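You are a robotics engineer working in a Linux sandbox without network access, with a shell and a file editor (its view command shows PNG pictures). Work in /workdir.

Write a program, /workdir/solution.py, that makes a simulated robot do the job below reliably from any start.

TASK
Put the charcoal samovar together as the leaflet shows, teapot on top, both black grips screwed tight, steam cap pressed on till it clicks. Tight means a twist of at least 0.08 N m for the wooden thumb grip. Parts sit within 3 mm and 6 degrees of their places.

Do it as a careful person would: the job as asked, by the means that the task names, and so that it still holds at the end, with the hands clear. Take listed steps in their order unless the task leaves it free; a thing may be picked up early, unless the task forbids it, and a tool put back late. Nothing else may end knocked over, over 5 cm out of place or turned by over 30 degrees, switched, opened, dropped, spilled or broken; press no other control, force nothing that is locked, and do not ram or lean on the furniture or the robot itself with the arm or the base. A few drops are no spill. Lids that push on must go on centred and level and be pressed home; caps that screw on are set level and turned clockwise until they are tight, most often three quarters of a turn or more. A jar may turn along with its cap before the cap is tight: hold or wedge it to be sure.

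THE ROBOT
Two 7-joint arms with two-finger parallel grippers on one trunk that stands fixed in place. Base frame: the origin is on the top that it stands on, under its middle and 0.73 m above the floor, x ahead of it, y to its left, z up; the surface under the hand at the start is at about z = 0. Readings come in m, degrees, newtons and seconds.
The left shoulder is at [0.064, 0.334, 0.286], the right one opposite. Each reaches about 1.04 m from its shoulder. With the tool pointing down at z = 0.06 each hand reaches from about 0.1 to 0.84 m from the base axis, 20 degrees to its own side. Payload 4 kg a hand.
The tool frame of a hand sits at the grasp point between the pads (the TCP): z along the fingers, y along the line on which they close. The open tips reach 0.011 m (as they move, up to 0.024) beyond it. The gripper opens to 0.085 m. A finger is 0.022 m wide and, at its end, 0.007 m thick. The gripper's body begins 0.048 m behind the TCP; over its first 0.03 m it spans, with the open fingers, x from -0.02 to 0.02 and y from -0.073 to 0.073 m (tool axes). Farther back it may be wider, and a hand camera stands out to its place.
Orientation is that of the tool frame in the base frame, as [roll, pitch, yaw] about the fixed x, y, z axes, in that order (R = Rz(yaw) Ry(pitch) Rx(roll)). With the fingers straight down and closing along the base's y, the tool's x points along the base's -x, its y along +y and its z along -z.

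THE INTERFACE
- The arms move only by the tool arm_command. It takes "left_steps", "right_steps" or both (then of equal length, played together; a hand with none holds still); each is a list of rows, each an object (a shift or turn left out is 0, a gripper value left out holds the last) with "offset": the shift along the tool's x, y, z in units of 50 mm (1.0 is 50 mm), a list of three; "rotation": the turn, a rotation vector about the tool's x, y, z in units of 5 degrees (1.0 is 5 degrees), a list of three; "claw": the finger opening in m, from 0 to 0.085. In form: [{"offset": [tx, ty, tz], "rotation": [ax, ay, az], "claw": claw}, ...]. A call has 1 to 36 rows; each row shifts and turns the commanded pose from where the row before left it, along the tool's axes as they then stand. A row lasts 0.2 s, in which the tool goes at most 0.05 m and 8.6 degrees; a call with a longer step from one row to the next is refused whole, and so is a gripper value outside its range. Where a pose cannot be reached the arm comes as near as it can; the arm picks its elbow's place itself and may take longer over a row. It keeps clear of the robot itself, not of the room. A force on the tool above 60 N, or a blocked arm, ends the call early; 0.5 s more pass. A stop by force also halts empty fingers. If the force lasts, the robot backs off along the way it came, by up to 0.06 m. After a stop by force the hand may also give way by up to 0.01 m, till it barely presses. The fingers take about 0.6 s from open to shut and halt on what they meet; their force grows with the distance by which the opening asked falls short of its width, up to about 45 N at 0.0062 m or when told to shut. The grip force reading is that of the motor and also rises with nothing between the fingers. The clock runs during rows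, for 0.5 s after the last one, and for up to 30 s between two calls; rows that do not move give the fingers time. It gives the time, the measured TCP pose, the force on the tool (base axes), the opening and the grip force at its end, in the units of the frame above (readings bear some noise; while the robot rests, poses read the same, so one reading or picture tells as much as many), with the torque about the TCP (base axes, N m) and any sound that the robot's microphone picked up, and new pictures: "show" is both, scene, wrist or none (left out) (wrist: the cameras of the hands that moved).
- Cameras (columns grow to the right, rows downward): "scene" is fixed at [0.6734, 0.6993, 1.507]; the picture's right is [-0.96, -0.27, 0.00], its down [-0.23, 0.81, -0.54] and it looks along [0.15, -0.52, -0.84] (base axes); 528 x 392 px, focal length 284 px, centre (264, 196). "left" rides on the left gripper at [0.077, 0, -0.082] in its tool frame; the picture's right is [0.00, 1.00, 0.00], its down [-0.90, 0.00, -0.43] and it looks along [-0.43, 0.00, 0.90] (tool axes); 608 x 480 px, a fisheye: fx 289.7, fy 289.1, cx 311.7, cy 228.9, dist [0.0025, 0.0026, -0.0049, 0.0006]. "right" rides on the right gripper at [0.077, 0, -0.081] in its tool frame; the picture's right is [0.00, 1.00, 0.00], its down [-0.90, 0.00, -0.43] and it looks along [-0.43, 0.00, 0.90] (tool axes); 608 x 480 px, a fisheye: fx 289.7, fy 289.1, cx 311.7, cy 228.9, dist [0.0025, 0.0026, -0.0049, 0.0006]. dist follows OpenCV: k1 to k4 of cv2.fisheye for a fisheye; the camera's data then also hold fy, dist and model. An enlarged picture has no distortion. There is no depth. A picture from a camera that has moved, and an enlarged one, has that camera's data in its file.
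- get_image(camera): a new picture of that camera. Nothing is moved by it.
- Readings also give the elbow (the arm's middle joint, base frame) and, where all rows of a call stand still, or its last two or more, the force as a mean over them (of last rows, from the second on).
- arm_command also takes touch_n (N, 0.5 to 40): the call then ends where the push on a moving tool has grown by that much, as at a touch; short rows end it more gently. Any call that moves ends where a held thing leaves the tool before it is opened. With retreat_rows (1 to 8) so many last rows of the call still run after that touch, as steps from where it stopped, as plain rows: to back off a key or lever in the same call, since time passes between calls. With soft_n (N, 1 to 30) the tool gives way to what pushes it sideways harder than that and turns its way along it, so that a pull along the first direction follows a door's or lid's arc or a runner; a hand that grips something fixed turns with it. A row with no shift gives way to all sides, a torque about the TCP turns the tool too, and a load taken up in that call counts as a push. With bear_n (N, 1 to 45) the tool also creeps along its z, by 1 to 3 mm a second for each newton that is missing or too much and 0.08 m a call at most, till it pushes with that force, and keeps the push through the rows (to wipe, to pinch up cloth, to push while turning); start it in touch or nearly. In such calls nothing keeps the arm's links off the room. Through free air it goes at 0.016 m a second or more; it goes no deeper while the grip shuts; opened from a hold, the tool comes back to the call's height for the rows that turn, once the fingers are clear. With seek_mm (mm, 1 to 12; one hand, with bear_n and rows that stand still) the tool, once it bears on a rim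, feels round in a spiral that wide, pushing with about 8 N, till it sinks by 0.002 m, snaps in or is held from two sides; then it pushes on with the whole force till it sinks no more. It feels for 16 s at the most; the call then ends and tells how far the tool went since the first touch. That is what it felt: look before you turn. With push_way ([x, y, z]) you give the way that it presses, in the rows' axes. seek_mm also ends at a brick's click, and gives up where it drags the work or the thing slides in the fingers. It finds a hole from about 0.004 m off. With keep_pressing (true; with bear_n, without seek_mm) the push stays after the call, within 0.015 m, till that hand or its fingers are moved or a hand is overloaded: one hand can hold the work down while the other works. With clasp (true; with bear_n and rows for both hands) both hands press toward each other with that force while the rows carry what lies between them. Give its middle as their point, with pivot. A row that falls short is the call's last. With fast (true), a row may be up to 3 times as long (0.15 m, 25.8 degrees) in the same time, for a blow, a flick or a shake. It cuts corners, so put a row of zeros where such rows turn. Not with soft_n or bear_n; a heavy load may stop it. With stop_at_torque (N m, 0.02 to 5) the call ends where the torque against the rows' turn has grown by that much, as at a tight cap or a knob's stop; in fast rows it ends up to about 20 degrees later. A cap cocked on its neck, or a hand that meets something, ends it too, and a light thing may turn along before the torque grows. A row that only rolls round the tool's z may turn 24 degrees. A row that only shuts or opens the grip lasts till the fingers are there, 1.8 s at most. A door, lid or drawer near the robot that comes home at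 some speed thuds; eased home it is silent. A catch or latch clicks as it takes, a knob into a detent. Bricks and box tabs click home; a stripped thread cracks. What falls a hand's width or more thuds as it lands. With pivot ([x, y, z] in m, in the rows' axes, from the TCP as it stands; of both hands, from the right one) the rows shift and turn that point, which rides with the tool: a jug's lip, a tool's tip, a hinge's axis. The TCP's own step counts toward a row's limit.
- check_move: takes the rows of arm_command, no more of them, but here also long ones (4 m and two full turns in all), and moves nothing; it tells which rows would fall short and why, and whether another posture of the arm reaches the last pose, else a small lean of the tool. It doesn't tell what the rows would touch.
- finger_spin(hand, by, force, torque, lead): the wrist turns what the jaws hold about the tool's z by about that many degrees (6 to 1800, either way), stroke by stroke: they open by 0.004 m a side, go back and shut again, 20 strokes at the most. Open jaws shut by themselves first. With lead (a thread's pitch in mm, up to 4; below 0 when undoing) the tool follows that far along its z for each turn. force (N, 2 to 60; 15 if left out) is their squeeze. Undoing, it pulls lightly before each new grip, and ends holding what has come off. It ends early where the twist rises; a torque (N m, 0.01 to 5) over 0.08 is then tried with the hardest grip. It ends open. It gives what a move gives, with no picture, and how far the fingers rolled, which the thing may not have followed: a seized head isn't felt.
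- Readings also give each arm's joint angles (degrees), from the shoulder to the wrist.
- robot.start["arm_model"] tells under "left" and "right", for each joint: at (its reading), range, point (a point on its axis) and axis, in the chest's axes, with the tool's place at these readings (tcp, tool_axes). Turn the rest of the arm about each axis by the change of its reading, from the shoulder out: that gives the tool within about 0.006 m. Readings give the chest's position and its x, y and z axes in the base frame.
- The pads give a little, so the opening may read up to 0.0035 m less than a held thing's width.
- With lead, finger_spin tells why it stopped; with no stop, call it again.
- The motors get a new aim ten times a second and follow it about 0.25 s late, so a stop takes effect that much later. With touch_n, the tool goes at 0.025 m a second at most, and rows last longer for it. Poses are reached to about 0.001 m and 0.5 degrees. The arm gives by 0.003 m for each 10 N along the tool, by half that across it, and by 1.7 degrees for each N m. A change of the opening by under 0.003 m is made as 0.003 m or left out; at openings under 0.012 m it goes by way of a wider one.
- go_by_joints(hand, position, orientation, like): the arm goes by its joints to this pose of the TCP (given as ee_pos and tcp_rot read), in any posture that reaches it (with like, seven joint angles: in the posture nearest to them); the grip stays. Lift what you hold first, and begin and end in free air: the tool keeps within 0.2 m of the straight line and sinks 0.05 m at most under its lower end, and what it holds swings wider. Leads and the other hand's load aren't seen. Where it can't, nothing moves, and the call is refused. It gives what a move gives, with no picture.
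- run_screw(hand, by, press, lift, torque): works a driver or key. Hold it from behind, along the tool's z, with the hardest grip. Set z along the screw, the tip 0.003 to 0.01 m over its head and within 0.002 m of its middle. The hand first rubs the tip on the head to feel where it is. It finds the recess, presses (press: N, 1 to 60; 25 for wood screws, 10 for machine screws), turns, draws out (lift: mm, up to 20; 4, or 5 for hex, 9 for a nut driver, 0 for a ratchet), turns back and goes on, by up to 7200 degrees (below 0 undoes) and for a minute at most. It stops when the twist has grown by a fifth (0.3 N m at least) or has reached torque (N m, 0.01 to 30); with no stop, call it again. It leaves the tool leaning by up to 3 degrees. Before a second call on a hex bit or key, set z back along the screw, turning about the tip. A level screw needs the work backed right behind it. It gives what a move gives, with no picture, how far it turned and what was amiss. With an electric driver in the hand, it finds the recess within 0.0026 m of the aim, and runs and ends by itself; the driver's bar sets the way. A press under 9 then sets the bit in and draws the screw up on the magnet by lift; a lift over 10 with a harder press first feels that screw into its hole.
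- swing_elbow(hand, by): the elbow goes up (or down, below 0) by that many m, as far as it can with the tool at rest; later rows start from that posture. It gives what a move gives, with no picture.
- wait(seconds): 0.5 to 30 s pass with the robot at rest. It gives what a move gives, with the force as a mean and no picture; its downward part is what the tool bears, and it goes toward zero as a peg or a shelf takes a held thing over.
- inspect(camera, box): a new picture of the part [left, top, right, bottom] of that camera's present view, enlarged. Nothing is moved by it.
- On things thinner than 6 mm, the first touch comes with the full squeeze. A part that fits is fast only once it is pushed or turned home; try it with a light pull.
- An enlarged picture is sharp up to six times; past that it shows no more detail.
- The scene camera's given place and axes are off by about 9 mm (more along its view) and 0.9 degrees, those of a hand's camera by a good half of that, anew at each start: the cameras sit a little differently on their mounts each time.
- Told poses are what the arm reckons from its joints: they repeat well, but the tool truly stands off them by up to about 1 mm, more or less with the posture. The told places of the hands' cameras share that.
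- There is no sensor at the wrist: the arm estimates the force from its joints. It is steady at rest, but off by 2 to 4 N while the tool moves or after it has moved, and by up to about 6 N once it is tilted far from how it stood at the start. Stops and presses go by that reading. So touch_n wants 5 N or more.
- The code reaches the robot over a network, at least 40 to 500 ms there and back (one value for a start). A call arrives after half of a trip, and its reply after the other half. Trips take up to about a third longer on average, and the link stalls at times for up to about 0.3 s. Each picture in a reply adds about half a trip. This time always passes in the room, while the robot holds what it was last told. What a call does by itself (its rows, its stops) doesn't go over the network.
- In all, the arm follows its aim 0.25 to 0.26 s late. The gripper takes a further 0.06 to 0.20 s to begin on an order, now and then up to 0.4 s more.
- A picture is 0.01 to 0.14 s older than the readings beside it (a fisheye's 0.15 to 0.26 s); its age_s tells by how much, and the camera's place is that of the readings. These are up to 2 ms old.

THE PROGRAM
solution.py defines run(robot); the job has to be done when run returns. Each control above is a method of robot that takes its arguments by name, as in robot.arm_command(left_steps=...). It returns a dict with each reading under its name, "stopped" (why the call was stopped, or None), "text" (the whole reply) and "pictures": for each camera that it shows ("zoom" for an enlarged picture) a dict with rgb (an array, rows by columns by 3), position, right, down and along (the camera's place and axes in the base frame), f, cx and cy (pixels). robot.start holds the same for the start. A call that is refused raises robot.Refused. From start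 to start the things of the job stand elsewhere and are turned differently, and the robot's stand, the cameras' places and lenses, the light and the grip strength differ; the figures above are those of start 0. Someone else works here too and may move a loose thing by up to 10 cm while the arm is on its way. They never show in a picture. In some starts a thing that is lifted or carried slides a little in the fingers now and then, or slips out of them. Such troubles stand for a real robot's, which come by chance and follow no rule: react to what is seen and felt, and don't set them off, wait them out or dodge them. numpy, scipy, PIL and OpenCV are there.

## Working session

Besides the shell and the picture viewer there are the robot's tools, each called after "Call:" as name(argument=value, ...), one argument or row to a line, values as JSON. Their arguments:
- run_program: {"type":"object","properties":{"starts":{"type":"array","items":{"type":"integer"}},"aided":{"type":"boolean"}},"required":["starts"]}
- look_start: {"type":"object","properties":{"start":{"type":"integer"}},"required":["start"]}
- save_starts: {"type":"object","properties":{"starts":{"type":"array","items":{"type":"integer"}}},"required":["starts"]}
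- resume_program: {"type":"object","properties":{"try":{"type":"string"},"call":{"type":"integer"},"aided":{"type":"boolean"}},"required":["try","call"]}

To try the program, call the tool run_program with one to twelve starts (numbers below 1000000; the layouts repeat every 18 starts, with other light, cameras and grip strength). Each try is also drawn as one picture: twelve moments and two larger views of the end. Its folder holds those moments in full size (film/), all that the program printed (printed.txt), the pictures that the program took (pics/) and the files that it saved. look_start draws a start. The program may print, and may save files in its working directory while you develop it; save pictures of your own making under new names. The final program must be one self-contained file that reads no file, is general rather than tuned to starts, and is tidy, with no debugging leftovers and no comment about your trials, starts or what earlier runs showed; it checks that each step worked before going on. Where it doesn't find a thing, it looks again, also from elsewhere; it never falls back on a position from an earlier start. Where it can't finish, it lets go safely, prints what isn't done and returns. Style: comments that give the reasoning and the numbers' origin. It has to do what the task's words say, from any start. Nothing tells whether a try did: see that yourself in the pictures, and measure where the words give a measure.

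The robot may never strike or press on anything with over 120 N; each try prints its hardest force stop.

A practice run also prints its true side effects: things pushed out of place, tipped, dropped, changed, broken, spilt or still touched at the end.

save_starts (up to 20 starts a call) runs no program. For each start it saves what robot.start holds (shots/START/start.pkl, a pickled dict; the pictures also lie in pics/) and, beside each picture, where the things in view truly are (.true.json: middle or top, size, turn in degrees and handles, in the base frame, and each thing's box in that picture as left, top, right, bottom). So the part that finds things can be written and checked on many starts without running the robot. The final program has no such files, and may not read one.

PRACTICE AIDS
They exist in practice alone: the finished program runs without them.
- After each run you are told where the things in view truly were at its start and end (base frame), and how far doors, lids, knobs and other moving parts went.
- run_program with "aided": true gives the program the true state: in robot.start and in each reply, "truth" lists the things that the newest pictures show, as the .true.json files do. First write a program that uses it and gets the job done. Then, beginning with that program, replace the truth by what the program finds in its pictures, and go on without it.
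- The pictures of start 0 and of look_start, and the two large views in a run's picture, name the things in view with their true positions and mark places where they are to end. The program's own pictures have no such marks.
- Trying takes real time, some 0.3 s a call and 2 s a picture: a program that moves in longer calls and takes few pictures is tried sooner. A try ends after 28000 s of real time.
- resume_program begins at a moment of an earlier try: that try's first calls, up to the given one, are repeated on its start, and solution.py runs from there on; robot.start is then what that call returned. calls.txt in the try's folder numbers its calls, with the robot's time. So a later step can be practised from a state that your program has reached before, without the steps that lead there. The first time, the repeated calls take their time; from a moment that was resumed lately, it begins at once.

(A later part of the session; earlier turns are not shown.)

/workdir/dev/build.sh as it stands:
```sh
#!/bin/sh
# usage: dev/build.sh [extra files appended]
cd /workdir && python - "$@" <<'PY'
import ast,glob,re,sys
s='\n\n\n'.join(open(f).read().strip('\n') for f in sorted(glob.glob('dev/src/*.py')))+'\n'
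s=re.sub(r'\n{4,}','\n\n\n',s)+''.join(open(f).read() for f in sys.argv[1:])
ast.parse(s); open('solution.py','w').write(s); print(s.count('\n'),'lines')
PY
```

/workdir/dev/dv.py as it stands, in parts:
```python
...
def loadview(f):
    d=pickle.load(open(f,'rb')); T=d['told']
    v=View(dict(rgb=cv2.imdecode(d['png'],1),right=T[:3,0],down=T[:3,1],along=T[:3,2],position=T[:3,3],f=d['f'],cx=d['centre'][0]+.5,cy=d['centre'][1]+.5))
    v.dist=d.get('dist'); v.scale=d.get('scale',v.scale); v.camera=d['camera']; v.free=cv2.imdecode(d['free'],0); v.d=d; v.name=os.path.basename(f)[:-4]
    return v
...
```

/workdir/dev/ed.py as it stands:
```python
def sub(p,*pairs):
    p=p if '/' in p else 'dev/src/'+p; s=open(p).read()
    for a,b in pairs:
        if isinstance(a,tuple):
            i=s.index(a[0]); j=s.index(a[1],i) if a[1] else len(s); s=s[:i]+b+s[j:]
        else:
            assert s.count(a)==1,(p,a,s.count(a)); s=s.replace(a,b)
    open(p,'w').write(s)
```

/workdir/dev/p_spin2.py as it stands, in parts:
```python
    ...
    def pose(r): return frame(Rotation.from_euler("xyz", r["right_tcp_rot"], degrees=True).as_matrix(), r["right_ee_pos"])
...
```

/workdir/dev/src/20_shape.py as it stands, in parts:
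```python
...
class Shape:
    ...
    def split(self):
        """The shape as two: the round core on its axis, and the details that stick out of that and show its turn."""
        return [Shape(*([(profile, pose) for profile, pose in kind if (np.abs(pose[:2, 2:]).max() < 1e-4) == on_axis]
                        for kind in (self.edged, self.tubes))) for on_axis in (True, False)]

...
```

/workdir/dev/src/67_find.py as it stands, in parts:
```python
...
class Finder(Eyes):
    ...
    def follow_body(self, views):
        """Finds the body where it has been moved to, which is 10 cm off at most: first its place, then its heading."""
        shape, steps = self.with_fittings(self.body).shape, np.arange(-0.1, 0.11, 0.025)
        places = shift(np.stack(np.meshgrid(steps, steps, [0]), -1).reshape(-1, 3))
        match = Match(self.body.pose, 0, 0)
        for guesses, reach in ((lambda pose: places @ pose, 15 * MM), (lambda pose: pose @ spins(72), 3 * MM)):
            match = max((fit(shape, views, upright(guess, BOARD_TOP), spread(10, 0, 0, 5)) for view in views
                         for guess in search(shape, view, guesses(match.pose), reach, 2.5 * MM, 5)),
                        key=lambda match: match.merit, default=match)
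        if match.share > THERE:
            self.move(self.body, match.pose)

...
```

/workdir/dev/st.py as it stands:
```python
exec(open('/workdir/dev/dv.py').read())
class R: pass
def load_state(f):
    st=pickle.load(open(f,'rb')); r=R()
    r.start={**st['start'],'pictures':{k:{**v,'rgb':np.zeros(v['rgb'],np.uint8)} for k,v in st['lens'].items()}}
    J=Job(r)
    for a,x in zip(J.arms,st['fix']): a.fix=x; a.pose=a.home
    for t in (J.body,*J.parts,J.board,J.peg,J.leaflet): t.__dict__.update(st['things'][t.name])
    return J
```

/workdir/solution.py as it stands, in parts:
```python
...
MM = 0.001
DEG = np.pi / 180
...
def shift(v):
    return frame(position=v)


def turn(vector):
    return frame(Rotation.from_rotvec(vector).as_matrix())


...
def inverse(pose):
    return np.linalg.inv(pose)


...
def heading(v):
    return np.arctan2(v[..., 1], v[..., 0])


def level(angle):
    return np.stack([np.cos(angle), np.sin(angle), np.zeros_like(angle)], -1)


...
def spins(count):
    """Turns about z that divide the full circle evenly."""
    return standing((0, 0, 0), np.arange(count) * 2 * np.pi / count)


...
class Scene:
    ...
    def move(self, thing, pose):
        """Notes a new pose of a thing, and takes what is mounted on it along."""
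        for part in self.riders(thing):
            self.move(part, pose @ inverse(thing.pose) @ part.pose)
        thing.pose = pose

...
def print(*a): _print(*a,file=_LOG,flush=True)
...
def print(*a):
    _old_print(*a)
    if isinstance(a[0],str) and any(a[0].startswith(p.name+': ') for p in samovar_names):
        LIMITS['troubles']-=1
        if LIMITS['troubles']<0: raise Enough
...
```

```bash
cd /workdir && cat runs/053_start115/log.txt
```

```text
  001_samovar_body sh 0.05 len 95 d [-4.1 -7.4  0. ] [0.  0.  1.1] TRUE [64.7 57.2] 21
  003_samovar_body sh 0.07 len 186 d [0.5 8.6 0. ] [ 0.   0.  -1.1] TRUE [76.1 45.1] 19
  005_samovar_body sh 0.72 len 1479 d [-0.2  0.   0. ] [ 0.  0. -0.] TRUE [-0.8 -0.1] 0
t1051 REFOUND [-0.2  0.2  0. ] [0. 0. 0.]
  006_samovar_body sh 0.05 len 115 d [ -1.6 -11.4   0. ] [ 0.   0.  -0.2] TRUE [-30.3 101.4] -35
  008_samovar_body sh 0.07 len 188 d [ 2.3 -1.2  0. ] [0.  0.  1.5] TRUE [-33.4  91. ] -33
  010_samovar_body sh 0.72 len 1593 d [0.2 0.1 0. ] [0.  0.  0.3] TRUE [-0.8 -0.2] 0
t1069 REFOUND [-0.1  0.2  0. ] [ 0.   0.  -0.1]
  011_samovar_body sh 0.15 len 296 d [ 1.4 -9.1  0. ] [ 0.  0. -2.] TRUE [ 11.6 -14.5] 3
  013_samovar_body sh 0.06 len 178 d [1.  2.9 0. ] [0.  0.  1.4] TRUE [ 20.2 -22.9] 7
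  015_samovar_body sh 0.73 len 1594 d [0.1 0.1 0. ] [0.  0.  0.2] TRUE [-0.9 -0.3] 0
t1087 REFOUND [0.1 0.2 0. ] [ 0.   0.  -0.2]
END t1087 cpu 32
```

```bash
cd /workdir && python - <<'EOF'
exec(open('dev/ed.py').read())
sub('67_find.py',
('''        for guesses, reach in ((lambda pose: places @ pose, 15 * MM), (lambda pose: pose @ spins(72), 3 * MM)):
''','''        for moves, reach in ((places, 15 * MM), (spins(72), 3 * MM)):
'''),
('guesses(match.pose), reach','match.pose @ moves, reach'))
EOF
export OMP_NUM_THREADS=1; cat > dev/t34.py <<'EOF'
exec(open('/workdir/dev/st.py').read())
rnd=np.random.default_rng(1)
J=load_state('runs/051_start115/state_482_leaf_infuser.pkl'); true=J.body.pose.copy()
V=[loadview(f) for f in sorted(glob.glob('runs/053_start115/*glance*.pkl'))]
for k in range(0,len(V),2):
    J.move(J.body,shift(0.1*level(rnd.uniform(0,7)))@true@turn(Z*rnd.uniform(-2,2)))
    J.follow_body(V[k:k+2]); d=inverse(true)@J.body.pose; print(np.round(d[:2,3]*1e3,1),'%.1f'%(heading(d[:3,0])/DEG))
EOF
python dev/t34.py; dev/build.sh; awk 'length>120' solution.py | wc -l; python -m pyflakes solution.py 2>&1 | head; cp solution.py dev/final_054.py
```

```text
[-0.   0.1] -0.0
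[-0.2  0.1] -0.3
[-0.1  0.2] -0.5
2140 lines
0
python3.13: No module named pyflakes
```

Call:
run_program(
  starts=[722,723,728,733,735,736,727,726,724,732,725,737],
)

```text
start 722: the program ran to its end; ended at 1276 s after 507 calls; force stops 0; side effects: none; picture: runs/054_start722/film.png
truly, at the start (base frame, m): charcoal samovar middle [0.481, -0.018, 0.112], turned -135.0 degrees; ring cover middle [0.583, -0.26, 0.025], turned -161.0 degrees; chimney damper middle [0.777, -0.362, 0.025], turned 165.0 degrees; teapot crown middle [0.143, 0.205, 0.035], turned -70.0 degrees; brewing teapot middle [0.211, 0.063, 0.045], turned -131.0 degrees; leaf infuser middle [0.302, -0.073, 0.031], turned 59.0 degrees; teapot cover middle [0.417, 0.252, 0.021], turned -149.0 degrees; wooden thumb grip middle [0.747, -0.202, 0.025], turned 49.0 degrees; wooden thumb grip middle [0.672, -0.06, 0.025], turned -69.0 degrees; steam cap middle [0.621, -0.471, 0.009], turned -144.0 degrees; samovar leaflet middle [0.378, -0.471, 0.133], turned 145.0 degrees; samovar board middle [0.456, -0.039, 0.018], turned 135.0 degrees
truly, at the end (base frame, m): charcoal samovar middle [0.481, -0.018, 0.112], turned -135.0 degrees; tap key middle [0.432, 0.031, 0.12], turned -135.0 degrees; ring cover middle [0.504, -0.039, 0.184], turned -135.0 degrees; teapot crown middle [0.503, -0.04, 0.22], turned -68.0 degrees; brewing teapot middle [0.504, -0.039, 0.27], turned -135.0 degrees; leaf infuser middle [0.504, -0.039, 0.285], turned 59.0 degrees; teapot cover middle [0.503, -0.039, 0.311], turned -156.0 degrees; wooden thumb grip middle [0.542, 0.0, 0.196], turned 48.0 degrees; wooden thumb grip middle [0.465, -0.079, 0.196], turned -70.0 degrees; steam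 cap middle [0.465, -0.001, 0.192], turned 93.0 degrees; samovar leaflet middle [0.378, -0.471, 0.133], turned 145.0 degrees
The samovar is put together.

start 723: the simulator could not run this start; take another

start 728: the program ran to its end; ended at 1298 s after 539 calls; force stops 0; side effects: none; picture: runs/054_start728/film.png
truly, at the start (base frame, m): charcoal samovar middle [0.429, -0.067, 0.112], turned 134.0 degrees; tap key middle [0.392, -0.283, 0.008], turned 129.0 degrees; ring cover middle [0.598, -0.215, 0.025], turned -147.0 degrees; chimney damper middle [0.796, -0.335, 0.025], turned 166.0 degrees; teapot crown middle [0.434, 0.157, 0.035], turned 45.0 degrees; brewing teapot middle [0.23, 0.012, 0.045], turned 139.0 degrees; leaf infuser middle [0.306, 0.09, 0.031], turned 36.0 degrees; teapot cover middle [0.153, 0.168, 0.027], turned 59.0 degrees; wooden thumb grip middle [0.694, -0.289, 0.025], turned -100.0 degrees; wooden thumb grip middle [0.737, -0.381, 0.025], turned 127.0 degrees; steam cap middle [0.63, -0.056, 0.021], turned -123.0 degrees; samovar leaflet middle [0.365, -0.49, 0.133], turned 128.0 degrees; samovar board middle [0.454, -0.044, 0.018], turned 134.0 degrees
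truly, at the end (base frame, m): charcoal samovar middle [0.429, -0.067, 0.112], turned 134.0 degrees; tap key middle [0.478, -0.019, 0.12], turned 134.0 degrees; ring cover middle [0.408, -0.089, 0.184], turned 134.0 degrees; teapot crown middle [0.408, -0.089, 0.22], turned 43.0 degrees; brewing teapot middle [0.408, -0.089, 0.27], turned 134.0 degrees; leaf infuser middle [0.408, -0.088, 0.285], turned 36.0 degrees; teapot cover middle [0.408, -0.088, 0.311], turned 56.0 degrees; wooden thumb grip middle [0.446, -0.128, 0.196], turned -131.0 degrees; wooden thumb grip middle [0.369, -0.049, 0.196], turned 127.0 degrees; steam cap middle [0.447, -0.051, 0.192], turned -124.0 degrees; samovar leaflet middle [0.365, -0.49, 0.133], turned 128.0 degrees
The samovar is put together.

start 733: the program ran to its end; ended at 1358 s after 508 calls; force stops 0; side effects: none; picture: runs/054_start733/film.png
truly, at the start (base frame, m): charcoal samovar middle [0.432, -0.063, 0.112], turned 135.0 degrees; tap key middle [0.769, -0.333, 0.042], turned -152.0 degrees; ring cover middle [0.583, -0.244, 0.025], turned 135.0 degrees; chimney damper middle [0.834, -0.225, 0.025], turned -144.0 degrees; teapot crown middle [0.284, 0.332, 0.035], turned -178.0 degrees; brewing teapot middle [0.287, 0.117, 0.045], turned 146.0 degrees; leaf infuser middle [0.506, 0.095, 0.031], turned 20.0 degrees; teapot cover middle [0.462, 0.209, 0.021], turned -24.0 degrees; wooden thumb grip middle [0.719, -0.22, 0.025], turned 100.0 degrees; wooden thumb grip middle [0.771, -0.244, 0.025], turned -32.0 degrees; steam cap middle [0.404, -0.262, 0.009], turned 114.0 degrees; samovar board middle [0.456, -0.039, 0.018], turned 135.0 degrees
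truly, at the end (base frame, m): charcoal samovar middle [0.432, -0.063, 0.112], turned 135.0 degrees; tap key middle [0.48, -0.014, 0.12], turned 134.0 degrees; ring cover middle [0.41, -0.085, 0.184], turned 135.0 degrees; teapot crown middle [0.411, -0.084, 0.22], turned -175.0 degrees; brewing teapot middle [0.411, -0.084, 0.27], turned 135.0 degrees; leaf infuser middle [0.411, -0.084, 0.285], turned 20.0 degrees; teapot cover middle [0.411, -0.084, 0.311], turned -33.0 degrees; wooden thumb grip middle [0.449, -0.124, 0.196], turned 100.0 degrees; wooden thumb grip middle [0.371, -0.046, 0.196], turned -77.0 degrees; steam cap middle [0.449, -0.046, 0.192], turned -12.0 degrees; samovar leaflet middle [0.404, -0.526, 0.133], turned 134.0 degrees
The samovar is put together.

start 735: the program ran to its end; ended at 1428 s after 592 calls; force stops 0; side effects: none; picture: runs/054_start735/film.png
truly, at the start (base frame, m): charcoal samovar middle [0.408, -0.029, 0.112], turned -149.0 degrees; tap key middle [0.743, -0.257, 0.042], turned -156.0 degrees; ring cover middle [0.576, -0.177, 0.025], turned 41.0 degrees; chimney damper middle [0.76, -0.325, 0.025], turned 101.0 degrees; teapot crown middle [0.501, 0.146, 0.035], turned 77.0 degrees; brewing teapot middle [0.259, 0.18, 0.045], turned 6.0 degrees; leaf infuser middle [0.161, 0.306, 0.031], turned 39.0 degrees; teapot cover middle [0.349, 0.322, 0.02], turned -137.0 degrees; wooden thumb grip middle [0.681, -0.059, 0.025], turned -121.0 degrees; wooden thumb grip middle [0.761, -0.143, 0.025], turned 34.0 degrees; steam cap middle [0.614, -0.323, 0.021], turned 54.0 degrees; samovar leaflet middle [0.403, -0.451, 0.133], turned 141.0 degrees; samovar board middle [0.443, -0.024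, 0.018], turned 135.0 degrees
truly, at the end (base frame, m): charcoal samovar middle [0.408, -0.029, 0.112], turned -150.0 degrees; tap key middle [0.373, 0.031, 0.12], turned -147.0 degrees; ring cover middle [0.423, -0.055, 0.184], turned -150.0 degrees; teapot crown middle [0.424, -0.055, 0.22], turned 77.0 degrees; brewing teapot middle [0.424, -0.056, 0.27], turned -150.0 degrees; leaf infuser middle [0.424, -0.055, 0.285], turned 49.0 degrees; teapot cover middle [0.425, -0.056, 0.311], turned -156.0 degrees; wooden thumb grip middle [0.375, -0.083, 0.196], turned -120.0 degrees; wooden thumb grip middle [0.47, -0.027, 0.196], turned 5.0 degrees; steam cap middle [0.395, -0.008, 0.192], turned 78.0 degrees; samovar leaflet middle [0.403, -0.451, 0.133], turned 141.0 degrees
left thumb grip: the right arm was stopped (stopped in row 10 (right hand): the held thing left the tool; the commanded pose is now the measured one)
chimney damper: the right arm was stopped (stopped in row 7 (right hand): the held thing left the tool; the commanded pose is now the measured one)
chimney damper: the right arm was stopped (stopped in row 6 (right hand): the held thing left the tool; the commanded pose is now the measured one)
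The samovar is put together.

start 736: the program ran to its end; ended at 1333 s after 541 calls; force stops 0; side effects: none; picture: runs/054_start736/film.png
truly, at the start (base frame, m): charcoal samovar middle [0.509, -0.014, 0.112], turned -44.0 degrees; tap key middle [0.762, -0.314, 0.042], turned 116.0 degrees; ring cover middle [0.626, -0.222, 0.025], turned 137.0 degrees; chimney damper middle [0.551, -0.296, 0.025], turned -42.0 degrees; teapot crown middle [0.295, 0.36, 0.035], turned 92.0 degrees; brewing teapot middle [0.214, 0.127, 0.045], turned 126.0 degrees; leaf infuser middle [0.398, 0.109, 0.031], turned 112.0 degrees; teapot cover middle [0.17, 0.331, 0.021], turned 113.0 degrees; wooden thumb grip middle [0.648, -0.083, 0.025], turned -36.0 degrees; steam cap middle [0.77, -0.206, 0.021], turned -72.0 degrees; samovar leaflet middle [0.423, -0.474, 0.133], turned 120.0 degrees; samovar board middle [0.491, -0.021, 0.018], turned 137.0 degrees
truly, at the end (base frame, m): charcoal samovar middle [0.509, -0.014, 0.112], turned -44.0 degrees; tap key middle [0.462, -0.063, 0.12], turned 135.0 degrees; ring cover middle [0.53, 0.009, 0.184], turned -44.0 degrees; chimney damper middle [0.531, 0.009, 0.217], turned -42.0 degrees; teapot crown middle [0.53, 0.008, 0.22], turned 93.0 degrees; brewing teapot middle [0.53, 0.009, 0.27], turned -44.0 degrees; leaf infuser middle [0.531, 0.009, 0.285], turned 113.0 degrees; teapot cover middle [0.531, 0.009, 0.311], turned 114.0 degrees; wooden thumb grip middle [0.57, -0.029, 0.196], turned 140.0 degrees; wooden thumb grip middle [0.491, 0.047, 0.196], turned -34.0 degrees; steam cap middle [0.492, -0.03, 0.192], turned -56.0 degrees; samovar leaflet middle [0.423, -0.474, 0.133], turned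 120.0 degrees
chimney damper: the fingers did not close on it
chimney damper: it is no longer where it was
The samovar is put together.

start 727: the program ran to its end; ended at 1343 s after 494 calls; force stops 0; side effects: none; picture: runs/054_start727/film.png
truly, at the start (base frame, m): charcoal samovar middle [0.488, -0.152, 0.112], turned -141.0 degrees; tap key middle [0.658, -0.022, 0.042], turned -120.0 degrees; ring cover middle [0.636, -0.306, 0.025], turned 133.0 degrees; chimney damper middle [0.674, -0.468, 0.025], turned 66.0 degrees; teapot crown middle [0.235, 0.14, 0.035], turned -166.0 degrees; brewing teapot middle [0.315, -0.023, 0.045], turned 155.0 degrees; leaf infuser middle [0.44, 0.216, 0.031], turned -135.0 degrees; teapot cover middle [0.548, 0.053, 0.027], turned 76.0 degrees; wooden thumb grip middle [0.803, -0.21, 0.025], turned 106.0 degrees; wooden thumb grip middle [0.866, -0.277, 0.025], turned 174.0 degrees; steam cap middle [0.723, -0.101, 0.021], turned -95.0 degrees; samovar leaflet middle [0.447, -0.474, 0.133], turned 130.0 degrees; samovar board middle [0.515, -0.097, 0.018], turned 133.0 degrees
truly, at the end (base frame, m): charcoal samovar middle [0.488, -0.152, 0.112], turned -141.0 degrees; tap key middle [0.444, -0.098, 0.12], turned -141.0 degrees; ring cover middle [0.508, -0.175, 0.184], turned -141.0 degrees; teapot crown middle [0.508, -0.176, 0.22], turned -171.0 degrees; brewing teapot middle [0.509, -0.176, 0.27], turned -141.0 degrees; leaf infuser middle [0.509, -0.175, 0.285], turned -140.0 degrees; teapot cover middle [0.509, -0.175, 0.311], turned 79.0 degrees; wooden thumb grip middle [0.465, -0.21, 0.196], turned 115.0 degrees; wooden thumb grip middle [0.551, -0.141, 0.196], turned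 -177.0 degrees; steam cap middle [0.473, -0.132, 0.192], turned -86.0 degrees; samovar leaflet middle [0.447, -0.474, 0.133], turned 130.0 degrees
teapot cover: the fingers did not close on it
teapot cover: it is no longer where it was
The samovar is put together.

start 726: the program ran to its end; ended at 1217 s after 484 calls; force stops 0; side effects: none; picture: runs/054_start726/film.png
truly, at the start (base frame, m): charcoal samovar middle [0.511, -0.033, 0.112], turned 46.0 degrees; tap key middle [0.693, -0.187, 0.042], turned 118.0 degrees; ring cover middle [0.595, -0.305, 0.025], turned -40.0 degrees; chimney damper middle [0.424, -0.233, 0.025], turned -164.0 degrees; teapot crown middle [0.335, -0.101, 0.035], turned -125.0 degrees; brewing teapot middle [0.211, 0.036, 0.045], turned 82.0 degrees; leaf infuser middle [0.319, 0.312, 0.031], turned -168.0 degrees; teapot cover middle [0.305, 0.181, 0.027], turned 151.0 degrees; wooden thumb grip middle [0.727, -0.404, 0.025], turned -146.0 degrees; wooden thumb grip middle [0.779, -0.305, 0.025], turned 132.0 degrees; steam cap middle [0.858, -0.211, 0.021], turned 48.0 degrees; samovar leaflet middle [0.453, -0.523, 0.133], turned 145.0 degrees; samovar board middle [0.465, -0.046, 0.018], turned 135.0 degrees
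truly, at the end (base frame, m): charcoal samovar middle [0.512, -0.033, 0.112], turned 46.0 degrees; tap key middle [0.562, -0.08, 0.12], turned -134.0 degrees; ring cover middle [0.489, -0.011, 0.184], turned 46.0 degrees; teapot crown middle [0.49, -0.012, 0.22], turned -125.0 degrees; brewing teapot middle [0.489, -0.012, 0.27], turned 46.0 degrees; leaf infuser middle [0.49, -0.012, 0.285], turned -164.0 degrees; teapot cover middle [0.49, -0.012, 0.311], turned 152.0 degrees; wooden thumb grip middle [0.451, -0.051, 0.196], turned -54.0 degrees; wooden thumb grip middle [0.527, 0.029, 0.196], turned 147.0 degrees; steam cap middle [0.529, -0.049, 0.192], turned 49.0 degrees; samovar leaflet middle [0.453, -0.523, 0.133], turned 145.0 degrees
teapot cover: no place to look from is within reach
The samovar is put together.

start 724: the simulator could not run this start; take another

start 732: the program ran to its end; ended at 1354 s after 572 calls; force stops 0; side effects: none; picture: runs/054_start732/film.png
truly, at the start (base frame, m): charcoal samovar middle [0.453, -0.073, 0.112], turned -135.0 degrees; tap key middle [0.703, -0.086, 0.042], turned 49.0 degrees; ring cover middle [0.609, -0.271, 0.025], turned 130.0 degrees; chimney damper middle [0.655, -0.486, 0.019], turned 109.0 degrees; teapot crown middle [0.619, 0.007, 0.035], turned 47.0 degrees; brewing teapot middle [0.381, 0.154, 0.045], turned 138.0 degrees; leaf infuser middle [0.169, 0.347, 0.025], turned -33.0 degrees; teapot cover middle [0.233, 0.161, 0.027], turned 115.0 degrees; wooden thumb grip middle [0.755, -0.261, 0.025], turned -41.0 degrees; wooden thumb grip middle [0.656, -0.143, 0.025], turned 44.0 degrees; steam cap middle [0.793, -0.239, 0.021], turned 148.0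 degrees; samovar board middle [0.456, -0.039, 0.018], turned 135.0 degrees
truly, at the end (base frame, m): charcoal samovar middle [0.45, -0.085, 0.112], turned -132.0 degrees; tap key middle [0.399, -0.038, 0.12], turned 48.0 degrees; ring cover middle [0.472, -0.106, 0.184], turned -132.0 degrees; teapot crown middle [0.473, -0.105, 0.22], turned 50.0 degrees; brewing teapot middle [0.472, -0.105, 0.27], turned -132.0 degrees; leaf infuser middle [0.471, -0.105, 0.285], turned -43.0 degrees; teapot cover middle [0.472, -0.106, 0.311], turned 117.0 degrees; wooden thumb grip middle [0.509, -0.065, 0.196], turned -39.0 degrees; wooden thumb grip middle [0.435, -0.147, 0.196], turned 50.0 degrees; steam cap middle [0.431, -0.069, 0.192], turned -179.0 degrees; samovar leaflet middle [0.472, -0.543, 0.133], turned 138.0 degrees
left thumb grip: the fingers missed it
right thumb grip: the right arm was stopped (stopped in row 7 (right hand): the held thing left the tool; the commanded pose is now the measured one)
The samovar is put together.

start 725: the program ran to its end; ended at 1406 s after 515 calls; force stops 0; side effects: none; picture: runs/054_start725/film.png
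truly, at the start (base frame, m): charcoal samovar middle [0.525, -0.004, 0.112], turned 132.0 degrees; tap key middle [0.573, -0.276, 0.042], turned 136.0 degrees; ring cover middle [0.757, -0.18, 0.025], turned 7.0 degrees; chimney damper middle [0.625, -0.345, 0.025], turned 121.0 degrees; teapot crown middle [0.415, 0.104, 0.035], turned -53.0 degrees; brewing teapot middle [0.28, 0.141, 0.045], turned 74.0 degrees; leaf infuser middle [0.391, 0.25, 0.031], turned -135.0 degrees; teapot cover middle [0.165, 0.294, 0.027], turned -165.0 degrees; wooden thumb grip middle [0.699, -0.426, 0.025], turned 165.0 degrees; wooden thumb grip middle [0.433, -0.332, 0.011], turned 93.0 degrees; steam cap middle [0.771, -0.361, 0.021], turned 58.0 degrees; samovar leaflet middle [0.415, -0.548, 0.133], turned 148.0 degrees; samovar board middle [0.464, -0.033, 0.018], turned 134.0 degrees
truly, at the end (base frame, m): charcoal samovar middle [0.521, 0.002, 0.112], turned 131.0 degrees; tap key middle [0.573, 0.048, 0.12], turned 131.0 degrees; ring cover middle [0.498, -0.018, 0.184], turned 132.0 degrees; chimney damper middle [0.498, -0.019, 0.217], turned 118.0 degrees; teapot crown middle [0.498, -0.018, 0.22], turned -56.0 degrees; brewing teapot middle [0.498, -0.018, 0.27], turned 131.0 degrees; leaf infuser middle [0.497, -0.019, 0.285], turned -139.0 degrees; teapot cover middle [0.497, -0.019, 0.311], turned 146.0 degrees; wooden thumb grip middle [0.535, -0.059, 0.196], turned 162.0 degrees; wooden thumb grip middle [0.462, 0.023, 0.196], turned -19.0 degrees; steam cap middle [0.539, 0.019, 0.192], turned 54.0 degrees; samovar leaflet middle [0.415, -0.548, 0.133], turned 148.0 degrees
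right thumb grip: the hand cannot bring it to its place as it is held
The samovar is put together.

start 737: the program ran to its end; ended at 1347 s after 563 calls; force stops 0; side effects: none; picture: runs/054_start737/film.png
truly, at the start (base frame, m): charcoal samovar middle [0.436, -0.06, 0.112], turned 133.0 degrees; tap key middle [0.606, 0.065, 0.03], turned -91.0 degrees; ring cover middle [0.563, -0.229, 0.025], turned -124.0 degrees; chimney damper middle [0.697, -0.419, 0.025], turned -90.0 degrees; teapot crown middle [0.47, 0.152, 0.035], turned 147.0 degrees; brewing teapot middle [0.283, 0.09, 0.045], turned 169.0 degrees; leaf infuser middle [0.329, 0.32, 0.031], turned -119.0 degrees; teapot cover middle [0.365, 0.23, 0.027], turned 166.0 degrees; wooden thumb grip middle [0.792, -0.162, 0.025], turned -136.0 degrees; wooden thumb grip middle [0.54, -0.416, 0.013], turned 88.0 degrees; steam cap middle [0.684, -0.195, 0.021], turned -138.0 degrees; samovar board middle [0.461, -0.036, 0.018], turned 133.0 degrees; samovar leaflet middle [0.397, -0.509, 0.133], turned 151.0 degrees
truly, at the end (base frame, m): charcoal samovar middle [0.436, -0.06, 0.112], turned 133.0 degrees; tap key middle [0.487, -0.012, 0.12], turned -47.0 degrees; ring cover middle [0.414, -0.081, 0.184], turned 133.0 degrees; teapot crown middle [0.414, -0.081, 0.22], turned 146.0 degrees; brewing teapot middle [0.413, -0.082, 0.27], turned 133.0 degrees; leaf infuser middle [0.413, -0.082, 0.285], turned -120.0 degrees; teapot cover middle [0.413, -0.081, 0.311], turned 164.0 degrees; wooden thumb grip middle [0.376, -0.041, 0.196], turned -167.0 degrees; wooden thumb grip middle [0.452, -0.121, 0.196], turned 9.0 degrees; steam cap middle [0.454, -0.043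, 0.192], turned -140.0 degrees; samovar leaflet middle [0.397, -0.509, 0.133], turned 151.0 degrees
The samovar is put together.
```

```bash
cd /workdir; cat > /tmp/chk.py <<'EOF'
import numpy as np
R={722:[(0.481,-0.018,-135),(0.432,0.031,-135),(0.504,-0.039,-135),(0.503,-0.04),(0.504,-0.039,-135),(0.504,-0.039),(0.503,-0.039),(0.542,0.0),(0.465,-0.079),(0.465,-0.001)],
728:[(0.429,-0.067,134),(0.478,-0.019,134),(0.408,-0.089,134),(0.408,-0.089),(0.408,-0.089,134),(0.408,-0.088),(0.408,-0.088),(0.446,-0.128),(0.369,-0.049),(0.447,-0.051)],
733:[(0.432,-0.063,135),(0.48,-0.014,134),(0.41,-0.085,135),(0.411,-0.084),(0.411,-0.084,135),(0.411,-0.084),(0.411,-0.084),(0.449,-0.124),(0.371,-0.046),(0.449,-0.046)],
735:[(0.408,-0.029,-150),(0.373,0.031,-147),(0.423,-0.055,-150),(0.424,-0.055),(0.424,-0.056,-150),(0.424,-0.055),(0.425,-0.056),(0.375,-0.083),(0.47,-0.027),(0.395,-0.008)],
736:[(0.509,-0.014,-44),(0.462,-0.063,135),(0.53,0.009,-44),(0.53,0.008),(0.53,0.009,-44),(0.531,0.009),(0.531,0.009),(0.57,-0.029),(0.491,0.047),(0.492,-0.03)],
727:[(0.488,-0.152,-141),(0.444,-0.098,-141),(0.508,-0.175,-141),(0.508,-0.176),(0.509,-0.176,-141),(0.509,-0.175),(0.509,-0.175),(0.465,-0.21),(0.551,-0.141),(0.473,-0.132)],
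726:[(0.512,-0.033,46),(0.562,-0.08,-134),(0.489,-0.011,46),(0.49,-0.012),(0.489,-0.012,46),(0.49,-0.012),(0.49,-0.012),(0.451,-0.051),(0.527,0.029),(0.529,-0.049)],
732:[(0.45,-0.085,-132),(0.399,-0.038,48),(0.472,-0.106,-132),(0.473,-0.105),(0.472,-0.105,-132),(0.471,-0.105),(0.472,-0.106),(0.509,-0.065),(0.435,-0.147),(0.431,-0.069)],
725:[(0.521,0.002,131),(0.573,0.048,131),(0.498,-0.018,132),(0.498,-0.018),(0.498,-0.018,131),(0.497,-0.019),(0.497,-0.019),(0.535,-0.059),(0.462,0.023),(0.539,0.019)],
737:[(0.436,-0.06,133),(0.487,-0.012,-47),(0.414,-0.081,133),(0.414,-0.081),(0.413,-0.082,133),(0.413,-0.082),(0.413,-0.081),(0.376,-0.041),(0.452,-0.121),(0.454,-0.043)]}
names='key cover crown pot inf lid g g cap'.split()
for k,r in R.items():
    y=np.radians(r[0][2]); ex=np.array([np.cos(y),np.sin(y)]); ey=np.array([-ex[1],ex[0]]); ax=np.array(r[0][:2])+0.0305*ey
    want=[[(0,-100)],[(0,0)],[(0,0)],[(0,0)],[(0,0)],[(0,0)],[(55,0),(-55,0)],[(55,0),(-55,0)],[(0,-55)]]
    out=[]
    for n,p,w in zip(names,r[1:],want):
        d=(np.array(p[:2])-ax)*1e3; l=np.array([d@ex,d@ey]); e=min(np.linalg.norm(l-q) for q in w)
        m=180 if n=='key' else 360
        out.append('%s %.1f'%(n,e)+(' %d°'%((p[2]-r[0][2]+m/2)%m-m/2) if len(p)>2 else ''))
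    print(k,' | '.join(out))
EOF
python /tmp/chk.py; python dev/turns.py '054_*'; cat dev/turns.py
```

```text
722 key 0.2 0° | cover 1.5 0° | crown 0.6 | pot 1.5 0° | inf 1.5 | lid 0.7 | g 0.9 | g 1.4 | cap 1.4
728 key 1.0 0° | cover 1.2 0° | crown 1.2 | pot 1.2 0° | inf 1.0 | lid 1.0 | g 0.8 | g 0.4 | cap 1.1
733 key 1.2 -1° | cover 0.6 0° | crown 0.8 | pot 0.8 0° | inf 0.8 | lid 0.8 | g 0.6 | g 0.6 | cap 0.5
735 key 0.3 3° | cover 0.5 0° | crown 0.9 | pot 1.0 0° | inf 0.9 | lid 1.8 | g 0.6 | g 1.3 | cap 0.8
736 key 1.6 -1° | cover 1.1 0° | crown 0.2 | pot 1.1 0° | inf 1.3 | lid 1.3 | g 1.3 | g 0.9 | cap 1.6
727 key 0.3 0° | cover 1.1 0° | crown 0.9 | pot 1.8 0° | inf 1.9 | lid 1.9 | g 0.6 | g 1.1 | cap 1.0
726 key 1.3 0° | cover 1.3 0° | crown 0.2 | pot 1.1 0° | inf 0.2 | lid 0.2 | g 0.9 | g 1.8 | cap 1.2
732 key 0.8 0° | cover 0.9 0° | crown 0.5 | pot 0.8 0° | inf 1.7 | lid 0.9 | g 0.7 | g 1.1 | cap 0.9
725 key 0.6 0° | cover 0.0 1° | crown 0.0 | pot 0.0 0° | inf 1.4 | lid 1.4 | g 1.1 | g 0.5 | cap 1.0
737 key 0.6 0° | cover 0.4 0° | crown 0.4 | pot 1.4 0° | inf 1.4 | lid 0.7 | g 0.5 | g 0.8 | cap 0.3
054_start722 []
054_start723 []
054_start724 []
054_start725 []
054_start726 []
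054_start727 []
054_start728 []
054_start732 []
054_start733 []
054_start735 []
054_start736 []
054_start737 []
import pickle,glob,sys,numpy as np
for d in sorted(glob.glob('runs/'+sys.argv[1])):
    H={}
    for f in sorted(glob.glob(d+'/[0-9]*.pkl'),key=lambda f:int(f.split('/')[-1].split('_')[0])):
        T=pickle.load(open(f,'rb')).get('truth') or ()
        c=[t for t in T if t['name']=='ring cover' and abs(t['centre'][2]-.184)<.002]
        for t in T:
            if c and 'grip' in t['name'] and .194<t['centre'][2]<.1995:
                v=np.subtract(t['centre'],c[0]['centre']); a=np.radians(c[0]['yaw']); s=v[0]*np.cos(a)+v[1]*np.sin(a)
                H.setdefault(s>0,[]).append((t['yaw']-c[0]['yaw'],t['centre'][2]))
    print(d[5:],[('%+.0f'%((h[0][0]-h[-1][0]+180)%360-180),h[0][1],h[-1][1]) for k,h in sorted(H.items())])
```

View /workdir/runs/054_start732/film.png

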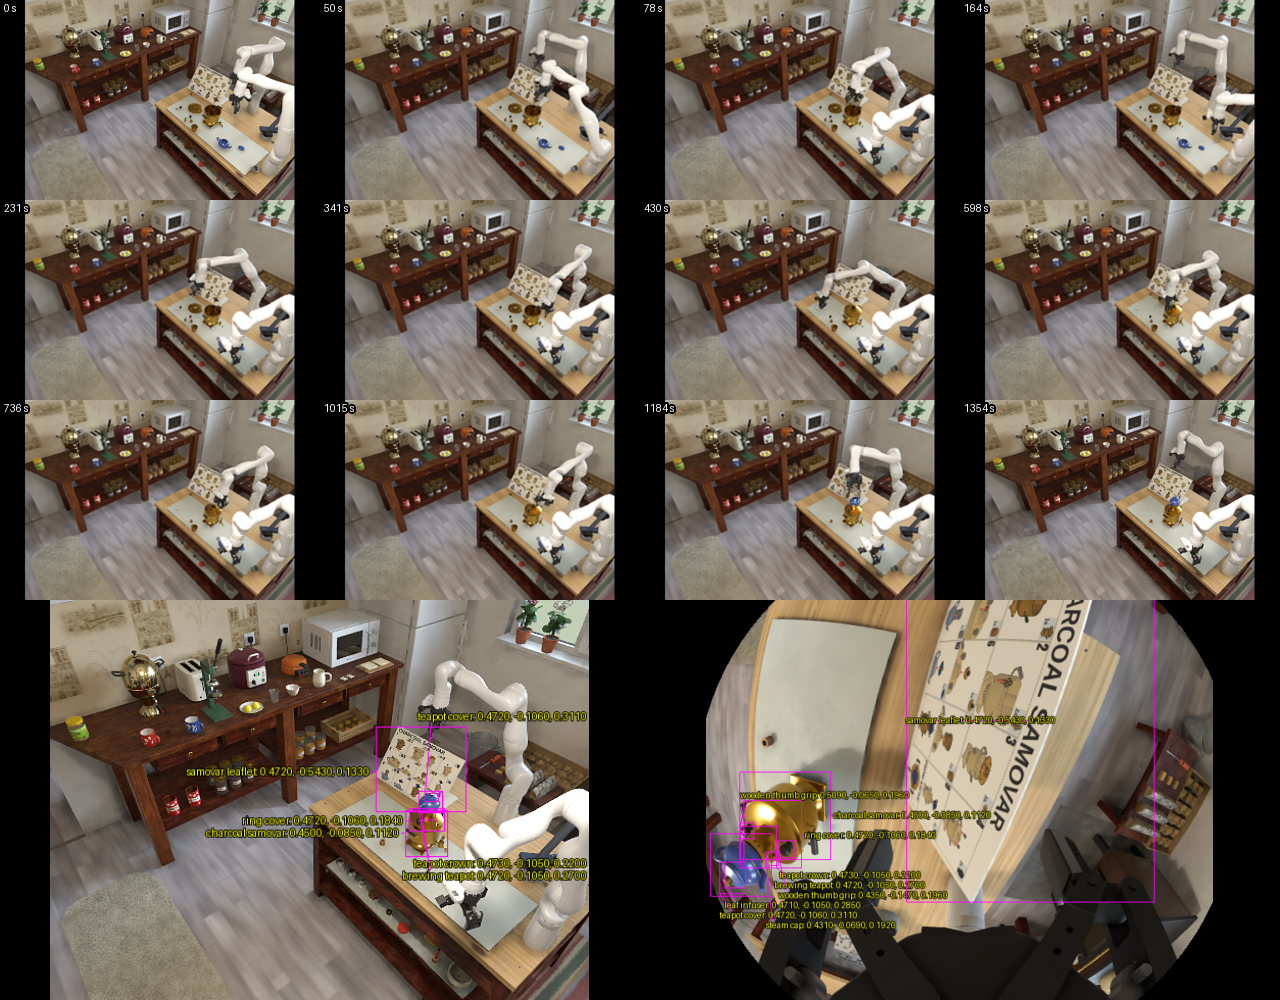

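```bash
cd /workdir && sed -n '150,330p' runs/054_start732/calls.txt | awk '{printf "%s:%s:%s  ", $1,$2,$4} END{print ""}'; ls runs/054_start732/pics | grep png | awk -F_ '$1>150 && $1<400' | tr '\n' ' '
```

```text
150:445.5:inspect  151:450.6:arm_command  152:451.7:arm_command  153:454.1:arm_command  154:455.8:arm_command  155:456.1:inspect  156:456.7:check_move  157:459.2:arm_command  158:459.5:inspect  159:461.1:check_move  160:463.2:arm_command  161:464.8:arm_command  162:468.4:arm_command  163:469.8:arm_command  164:475.4:arm_command  165:476.5:arm_command  166:482.1:arm_command  167:483.4:arm_command  168:484.6:arm_command  169:486.8:arm_command  170:488.3:arm_command  171:488.8:check_move  172:491.4:arm_command  173:491.6:inspect  174:492.7:check_move  175:495.4:arm_command  176:495.7:inspect  177:496.8:check_move  178:498.9:arm_command  179:499.2:inspect  180:501.1:check_move  181:503.1:arm_command  182:503.4:inspect  183:504.0:check_move  184:506.8:arm_command  185:507.1:inspect  186:508.0:check_move  187:510.2:arm_command  188:511.6:arm_command  189:515.2:arm_command  190:516.7:arm_command  191:522.3:arm_command  192:523.5:arm_command  193:529.1:arm_command  194:530.3:arm_command  195:535.9:arm_command  196:537.3:arm_command  197:542.9:arm_command  198:544.3:arm_command  199:549.9:arm_command  200:551.0:arm_command  201:556.6:arm_command  202:557.8:arm_command  203:563.4:arm_command  204:565.0:arm_command  205:570.6:arm_command  206:572.0:arm_command  207:577.5:arm_command  208:578.7:arm_command  209:584.4:arm_command  210:585.7:arm_command  211:591.3:arm_command  212:592.4:arm_command  213:598.2:arm_command  214:609.9:finger_spin  215:611.9:arm_command  216:613.1:arm_command  217:615.5:arm_command  218:617.3:arm_command  219:617.9:check_move  220:620.3:arm_command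  221:620.6:inspect  222:621.5:check_move  223:623.6:arm_command  224:623.9:inspect  225:626.9:check_move  226:630.7:arm_command  227:631.0:inspect  228:633.7:arm_command  229:637.9:arm_command  230:639.3:arm_command  231:641.9:arm_command  232:642.2:inspect  233:644.8:check_move  234:647.1:arm_command  235:649.1:arm_command  236:650.3:arm_command  237:652.7:arm_command  238:654.3:arm_command  239:654.8:check_move  240:657.0:arm_command  241:657.4:inspect  242:658.4:check_move  243:661.0:arm_command  244:661.3:get_image  245:662.1:inspect  246:664.4:check_move  247:668.8:arm_command  248:669.1:inspect  249:671.7:arm_command  250:675.8:arm_command  251:677.2:arm_command  252:679.8:arm_command  253:680.0:inspect  254:683.6:check_move  255:687.0:arm_command  256:687.3:inspect  257:687.7:get_image  258:688.7:inspect  259:691.1:check_move  260:693.1:arm_command  261:693.4:inspect  262:697.2:arm_command  263:699.1:arm_command  264:699.5:check_move  265:701.4:arm_command  266:701.7:inspect  267:706.3:arm_command  268:707.5:arm_command  269:710.0:arm_command  270:711.4:arm_command  271:711.6:inspect  272:712.4:check_move  273:714.6:arm_command  274:714.9:inspect  275:715.9:check_move  276:723.0:arm_command  277:724.6:arm_command  278:728.2:arm_command  279:729.6:arm_command  280:735.2:arm_command  281:736.5:arm_command  282:742.1:arm_command  283:743.4:arm_command  284:748.9:arm_command  285:750.1:arm_command  286:755.9:arm_command  287:757.2:arm_command  288:762.9:arm_command  289:764.0:arm_command  290:769.6:arm_command  291:770.9:arm_command  292:776.5:arm_command  293:777.7:arm_command  294:783.3:arm_command  295:784.7:arm_command  296:790.3:arm_command  297:791.5:arm_command  298:797.0:arm_command  299:798.2:arm_command  300:803.8:arm_command  301:805.1:arm_command  302:810.7:arm_command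  303:811.8:arm_command  304:817.4:arm_command  305:819.1:arm_command  306:824.7:arm_command  307:838.6:finger_spin  308:840.8:arm_command  309:841.9:arm_command  310:844.1:arm_command  311:845.5:arm_command  312:846.0:check_move  313:852.6:arm_command  314:852.9:inspect  315:853.8:check_move  316:856.2:arm_command  317:856.4:inspect  318:858.5:check_move  319:862.3:arm_command  320:862.6:inspect  321:865.4:arm_command  322:869.5:arm_command  323:870.6:arm_command  324:873.2:arm_command  325:873.4:inspect  326:876.0:check_move  327:880.2:arm_command  328:880.4:inspect  329:880.8:get_image  330:881.6:inspect  
151_right.png 152_zoom.png 155_zoom.png 161_zoom.png 164_zoom.png 167_zoom.png 173_zoom.png 176_zoom.png 177_zoom.png 180_zoom.png 186_zoom.png 189_zoom.png 205_zoom.png 208_zoom.png 211_zoom.png 214_zoom.png 217_zoom.png 257_zoom.png 260_zoom.png 264_zoom.png 269_zoom.png 278_zoom.png 281_right.png 282_zoom.png 286_zoom.png 291_zoom.png 294_zoom.png 295_right.png 296_zoom.png 299_zoom.png 305_zoom.png 310_zoom.png 313_zoom.png 356_zoom.png 359_zoom.png 363_zoom.png 368_zoom.png 371_zoom.png 372_right.png 373_zoom.png 376_zoom.png 382_zoom.png 385_zoom.png 
```

```bash
cd /workdir && cat dev/e31.py; echo ------; cat dev/e33.py; echo -----; cat runs/050_*/log.txt | head -60
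```

```text
def run(robot):
    log = open("log.txt", "w")
    def show(tag, r, pic=False):
        print(tag, r["time"], r["right_ee_pos"], r["right_tcp_rot"], "F", r["right_ft_force"], "T", r["right_ft_torque"], r["right_opening"], r["right_gripper_force"], "J", r["right_joint angles"], r.get("heard") or "", r["stopped"] or "", file=log, flush=True)
        if pic:
            t = robot.get_image(camera="right")["truth"]
            print("    ", [(x["name"][:6], x["centre"], x["yaw"]) for x in t if x["name"] in ("charcoal samovar", "ring cover", "wooden thumb grip")], file=log, flush=True)
    show("start", robot.start, True)
    arm = Arm.__new__(Arm)
    arm.robot, arm.side, arm.clicked, arm.shoulder = robot, "right", False, np.array([0.06, -0.334, 0.286])
    arm.note(robot.start)
    tool = arm.pose
    for k in range(7):
        arm.fingers(GRIP_WIDTH - 3 * MM); show("close", arm.reply)
        arm.roll(STROKE); show("roll ", arm.reply, True)
        arm.fingers(GRIP_WIDTH + 8 * MM); show("open ", arm.reply)
        arm.roll(-STROKE); show("back ", arm.reply)
        arm.slide(tool); show("slide", arm.reply, True)
------


def run(robot):
    log = open("log.txt", "w")
    def show(tag, r, pic=False):
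        print(tag, r["time"], r["right_ee_pos"], r["right_tcp_rot"], "F", r["right_ft_force"], "T", r["right_ft_torque"], r["right_opening"], r["right_gripper_force"], "J", r["right_joint angles"], r.get("heard") or "", r["stopped"] or "", file=log, flush=True)
        if pic:
            t = robot.get_image(camera="right")["truth"]
            print("    ", [(x["name"][:6], x["centre"], x["yaw"]) for x in t if x["name"] in ("charcoal samovar", "ring cover", "wooden thumb grip")], file=log, flush=True)
    show("start", robot.start, True)
    arm = Arm.__new__(Arm)
    arm.robot, arm.side, arm.clicked, arm.shoulder = robot, "right", False, np.array([0.06, -0.334, 0.286])
    arm.note(robot.start)
    tool = arm.pose
    for k in range(7):
        arm.fingers(GRIP_WIDTH - 3 * MM)
        arm.slide(tool @ turn(Z * STROKE)); show("roll ", arm.reply, True)
        arm.fingers(GRIP_WIDTH + 8 * MM)
        arm.slide(tool); show("slide", arm.reply)
    for k in range(8):
        r = robot.finger_spin(hand="right", by=70, force=20, torque=0.15, lead=0.7)
        show("spin%d %s" % (k, r["fingers rolled"]), r, True)
        tight = arm.note(r)
        arm.slide(tool)
        if tight:
            break
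-----
start 540.2 [0.4634, -0.2091, 0.2183] [179.9, 0.0, 36.6] F [-2.6, -0.6, 0.8] T [0.15, -0.26, -0.08] 0.0367 0.2 J [-18.2, 29.4, -51.8, 97.4, 25.1, 65.7, -4.1]  
     [('charco', [0.488, -0.152, 0.112], -141.0), ('ring c', [0.506, -0.176, 0.184], -143.0), ('wooden', [0.463, -0.209, 0.198], 112.0), ('wooden', [0.55, -0.143, 0.196], -179.0)]
roll  547.5 [0.4638, -0.2096, 0.2181] [-179.9, -0.1, -110.2] F [-1.6, -0.9, 2.3] T [0.24, -0.02, -0.28] 0.0228 21.3 J [5.8, 21.3, -14.7, 98.4, 6.2, 61.1, -132.6]  
     [('charco', [0.488, -0.152, 0.112], -141.0), ('ring c', [0.508, -0.176, 0.184], -143.0), ('wooden', [0.464, -0.209, 0.198], -34.0)]
slide 554.5 [0.4636, -0.2091, 0.218] [179.8, -0.1, 36.7] F [-1.7, 1.4, 0.7] T [0.01, -0.12, -0.12] 0.0316 0.0 J [-17.9, 29.1, -51.3, 97.6, 24.9, 65.3, -3.8]  
roll  561.3 [0.4636, -0.2094, 0.218] [179.8, -0.2, -110.6] F [-2.0, 0.2, 0.6] T [0.12, -0.08, -0.17] 0.0228 16.3 J [4.8, 21.6, -16.0, 98.0, 6.6, 61.6, -133.6]  
     [('charco', [0.488, -0.152, 0.112], -141.0), ('ring c', [0.507, -0.176, 0.184], -142.0), ('wooden', [0.464, -0.21, 0.198], 179.0)]
slide 568.5 [0.4636, -0.2095, 0.2184] [179.5, 0.1, 36.8] F [-2.3, -0.3, 0.6] T [0.25, -0.22, -0.21] 0.0316 0.1 J [-17.6, 29.0, -51.0, 97.5, 25.0, 65.6, -3.8]  
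roll  575.3 [0.4635, -0.2092, 0.218] [179.9, -0.1, -110.4] F [-1.7, -0.1, 1.9] T [0.08, 0.01, -0.13] 0.0228 16.9 J [6.1, 21.3, -14.2, 98.2, 5.8, 61.3, -132.6]  
     [('charco', [0.488, -0.152, 0.112], -141.0), ('ring c', [0.508, -0.176, 0.184], -143.0), ('wooden', [0.464, -0.209, 0.197], 32.0)]
slide 582.2 [0.4637, -0.2093, 0.2183] [179.8, -0.3, 36.3] F [-2.6, -0.4, 1.5] T [0.21, -0.22, -0.2] 0.0316 0.1 J [-18.0, 28.8, -51.1, 97.8, 24.6, 65.0, -3.8]  
roll  589.1 [0.4633, -0.2092, 0.2181] [-179.8, -0.1, -110.0] F [-1.0, 0.9, -0.5] T [-0.02, -0.14, -0.24] 0.0228 21.4 J [5.8, 21.2, -14.8, 98.4, 6.2, 61.1, -132.5]  
     [('charco', [0.488, -0.152, 0.112], -141.0), ('ring c', [0.507, -0.176, 0.184], -143.0), ('wooden', [0.464, -0.209, 0.197], -115.0)]
slide 596.0 [0.4636, -0.2092, 0.2185] [-179.9, 0.0, 36.0] F [-1.4, 2.0, 1.6] T [-0.12, -0.08, -0.09] 0.0316 0.1 J [-18.2, 29.3, -51.6, 97.4, 24.8, 65.6, -4.3]  
roll  602.7 [0.4632, -0.2092, 0.2183] [-179.9, 0.0, -110.2] F [-1.3, 3.1, 0.8] T [-0.5, -0.05, -0.22] 0.0228 17.2 J [5.2, 21.3, -15.5, 98.4, 6.3, 61.1, -132.9]  
     [('charco', [0.488, -0.152, 0.112], -141.0), ('ring c', [0.508, -0.176, 0.184], -143.0), ('wooden', [0.463, -0.209, 0.197], 98.0)]
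slide 609.8 [0.4637, -0.2093, 0.2186] [179.9, -0.1, 36.4] F [-2.9, 1.4, 0.4] T [-0.16, -0.37, -0.16] 0.0316 0.0 J [-17.6, 28.8, -50.6, 97.5, 24.3, 65.3, -3.5]  
roll  616.7 [0.4633, -0.209, 0.2184] [179.8, 0.0, -110.4] F [-2.1, 1.2, 1.0] T [-0.01, -0.15, -0.17] 0.0228 17.0 J [5.8, 21.3, -14.5, 98.2, 5.8, 61.4, -132.5]  
     [('charco', [0.488, -0.152, 0.112], -141.0), ('ring c', [0.508, -0.176, 0.184], -143.0), ('wooden', [0.463, -0.209, 0.196], -48.0)]
slide 623.6 [0.4637, -0.2092, 0.2181] [179.7, 0.0, 36.8] F [-0.8, -0.3, 1.7] T [0.25, -0.03, -0.08] 0.0316 0.1 J [-17.6, 28.9, -50.8, 97.5, 24.7, 65.4, -3.5]  
roll  630.5 [0.4632, -0.2091, 0.2178] [179.7, 0.0, -110.6] F [-2.4, 0.9, 2.6] T [0.11, -0.17, -0.03] 0.0228 21.2 J [5.9, 21.4, -14.4, 98.2, 5.7, 61.4, -132.6]  
     [('charco', [0.488, -0.152, 0.112], -141.0), ('ring c', [0.508, -0.176, 0.184], -143.0), ('wooden', [0.463, -0.209, 0.196], 165.0)]
slide 637.5 [0.4635, -0.2095, 0.2182] [179.8, -0.2, 36.6] F [-2.7, 0.0, 1.9] T [0.01, -0.2, -0.21] 0.0316 0.0 J [-17.6, 28.7, -50.5, 97.7, 24.3, 65.0, -3.3]  
spin0 41.0 651.5 [0.4635, -0.2073, 0.2178] [-179.8, -0.1, 19.1] F [0.0, 0.1, -1.3] T [0.04, 0.11, -0.08] 0.0333 0.1 J [-13.0, 26.4, -42.6, 97.6, 19.4, 63.5, -16.4]  the twist at the wrist rose to the torque asked for
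     [('charco', [0.488, -0.152, 0.112], -141.0), ('ring c', [0.507, -0.176, 0.184], -145.0), ('wooden', [0.463, -0.208, 0.196], 111.0), ('wooden', [0.552, -0.144, 0.196], 179.0)]
```

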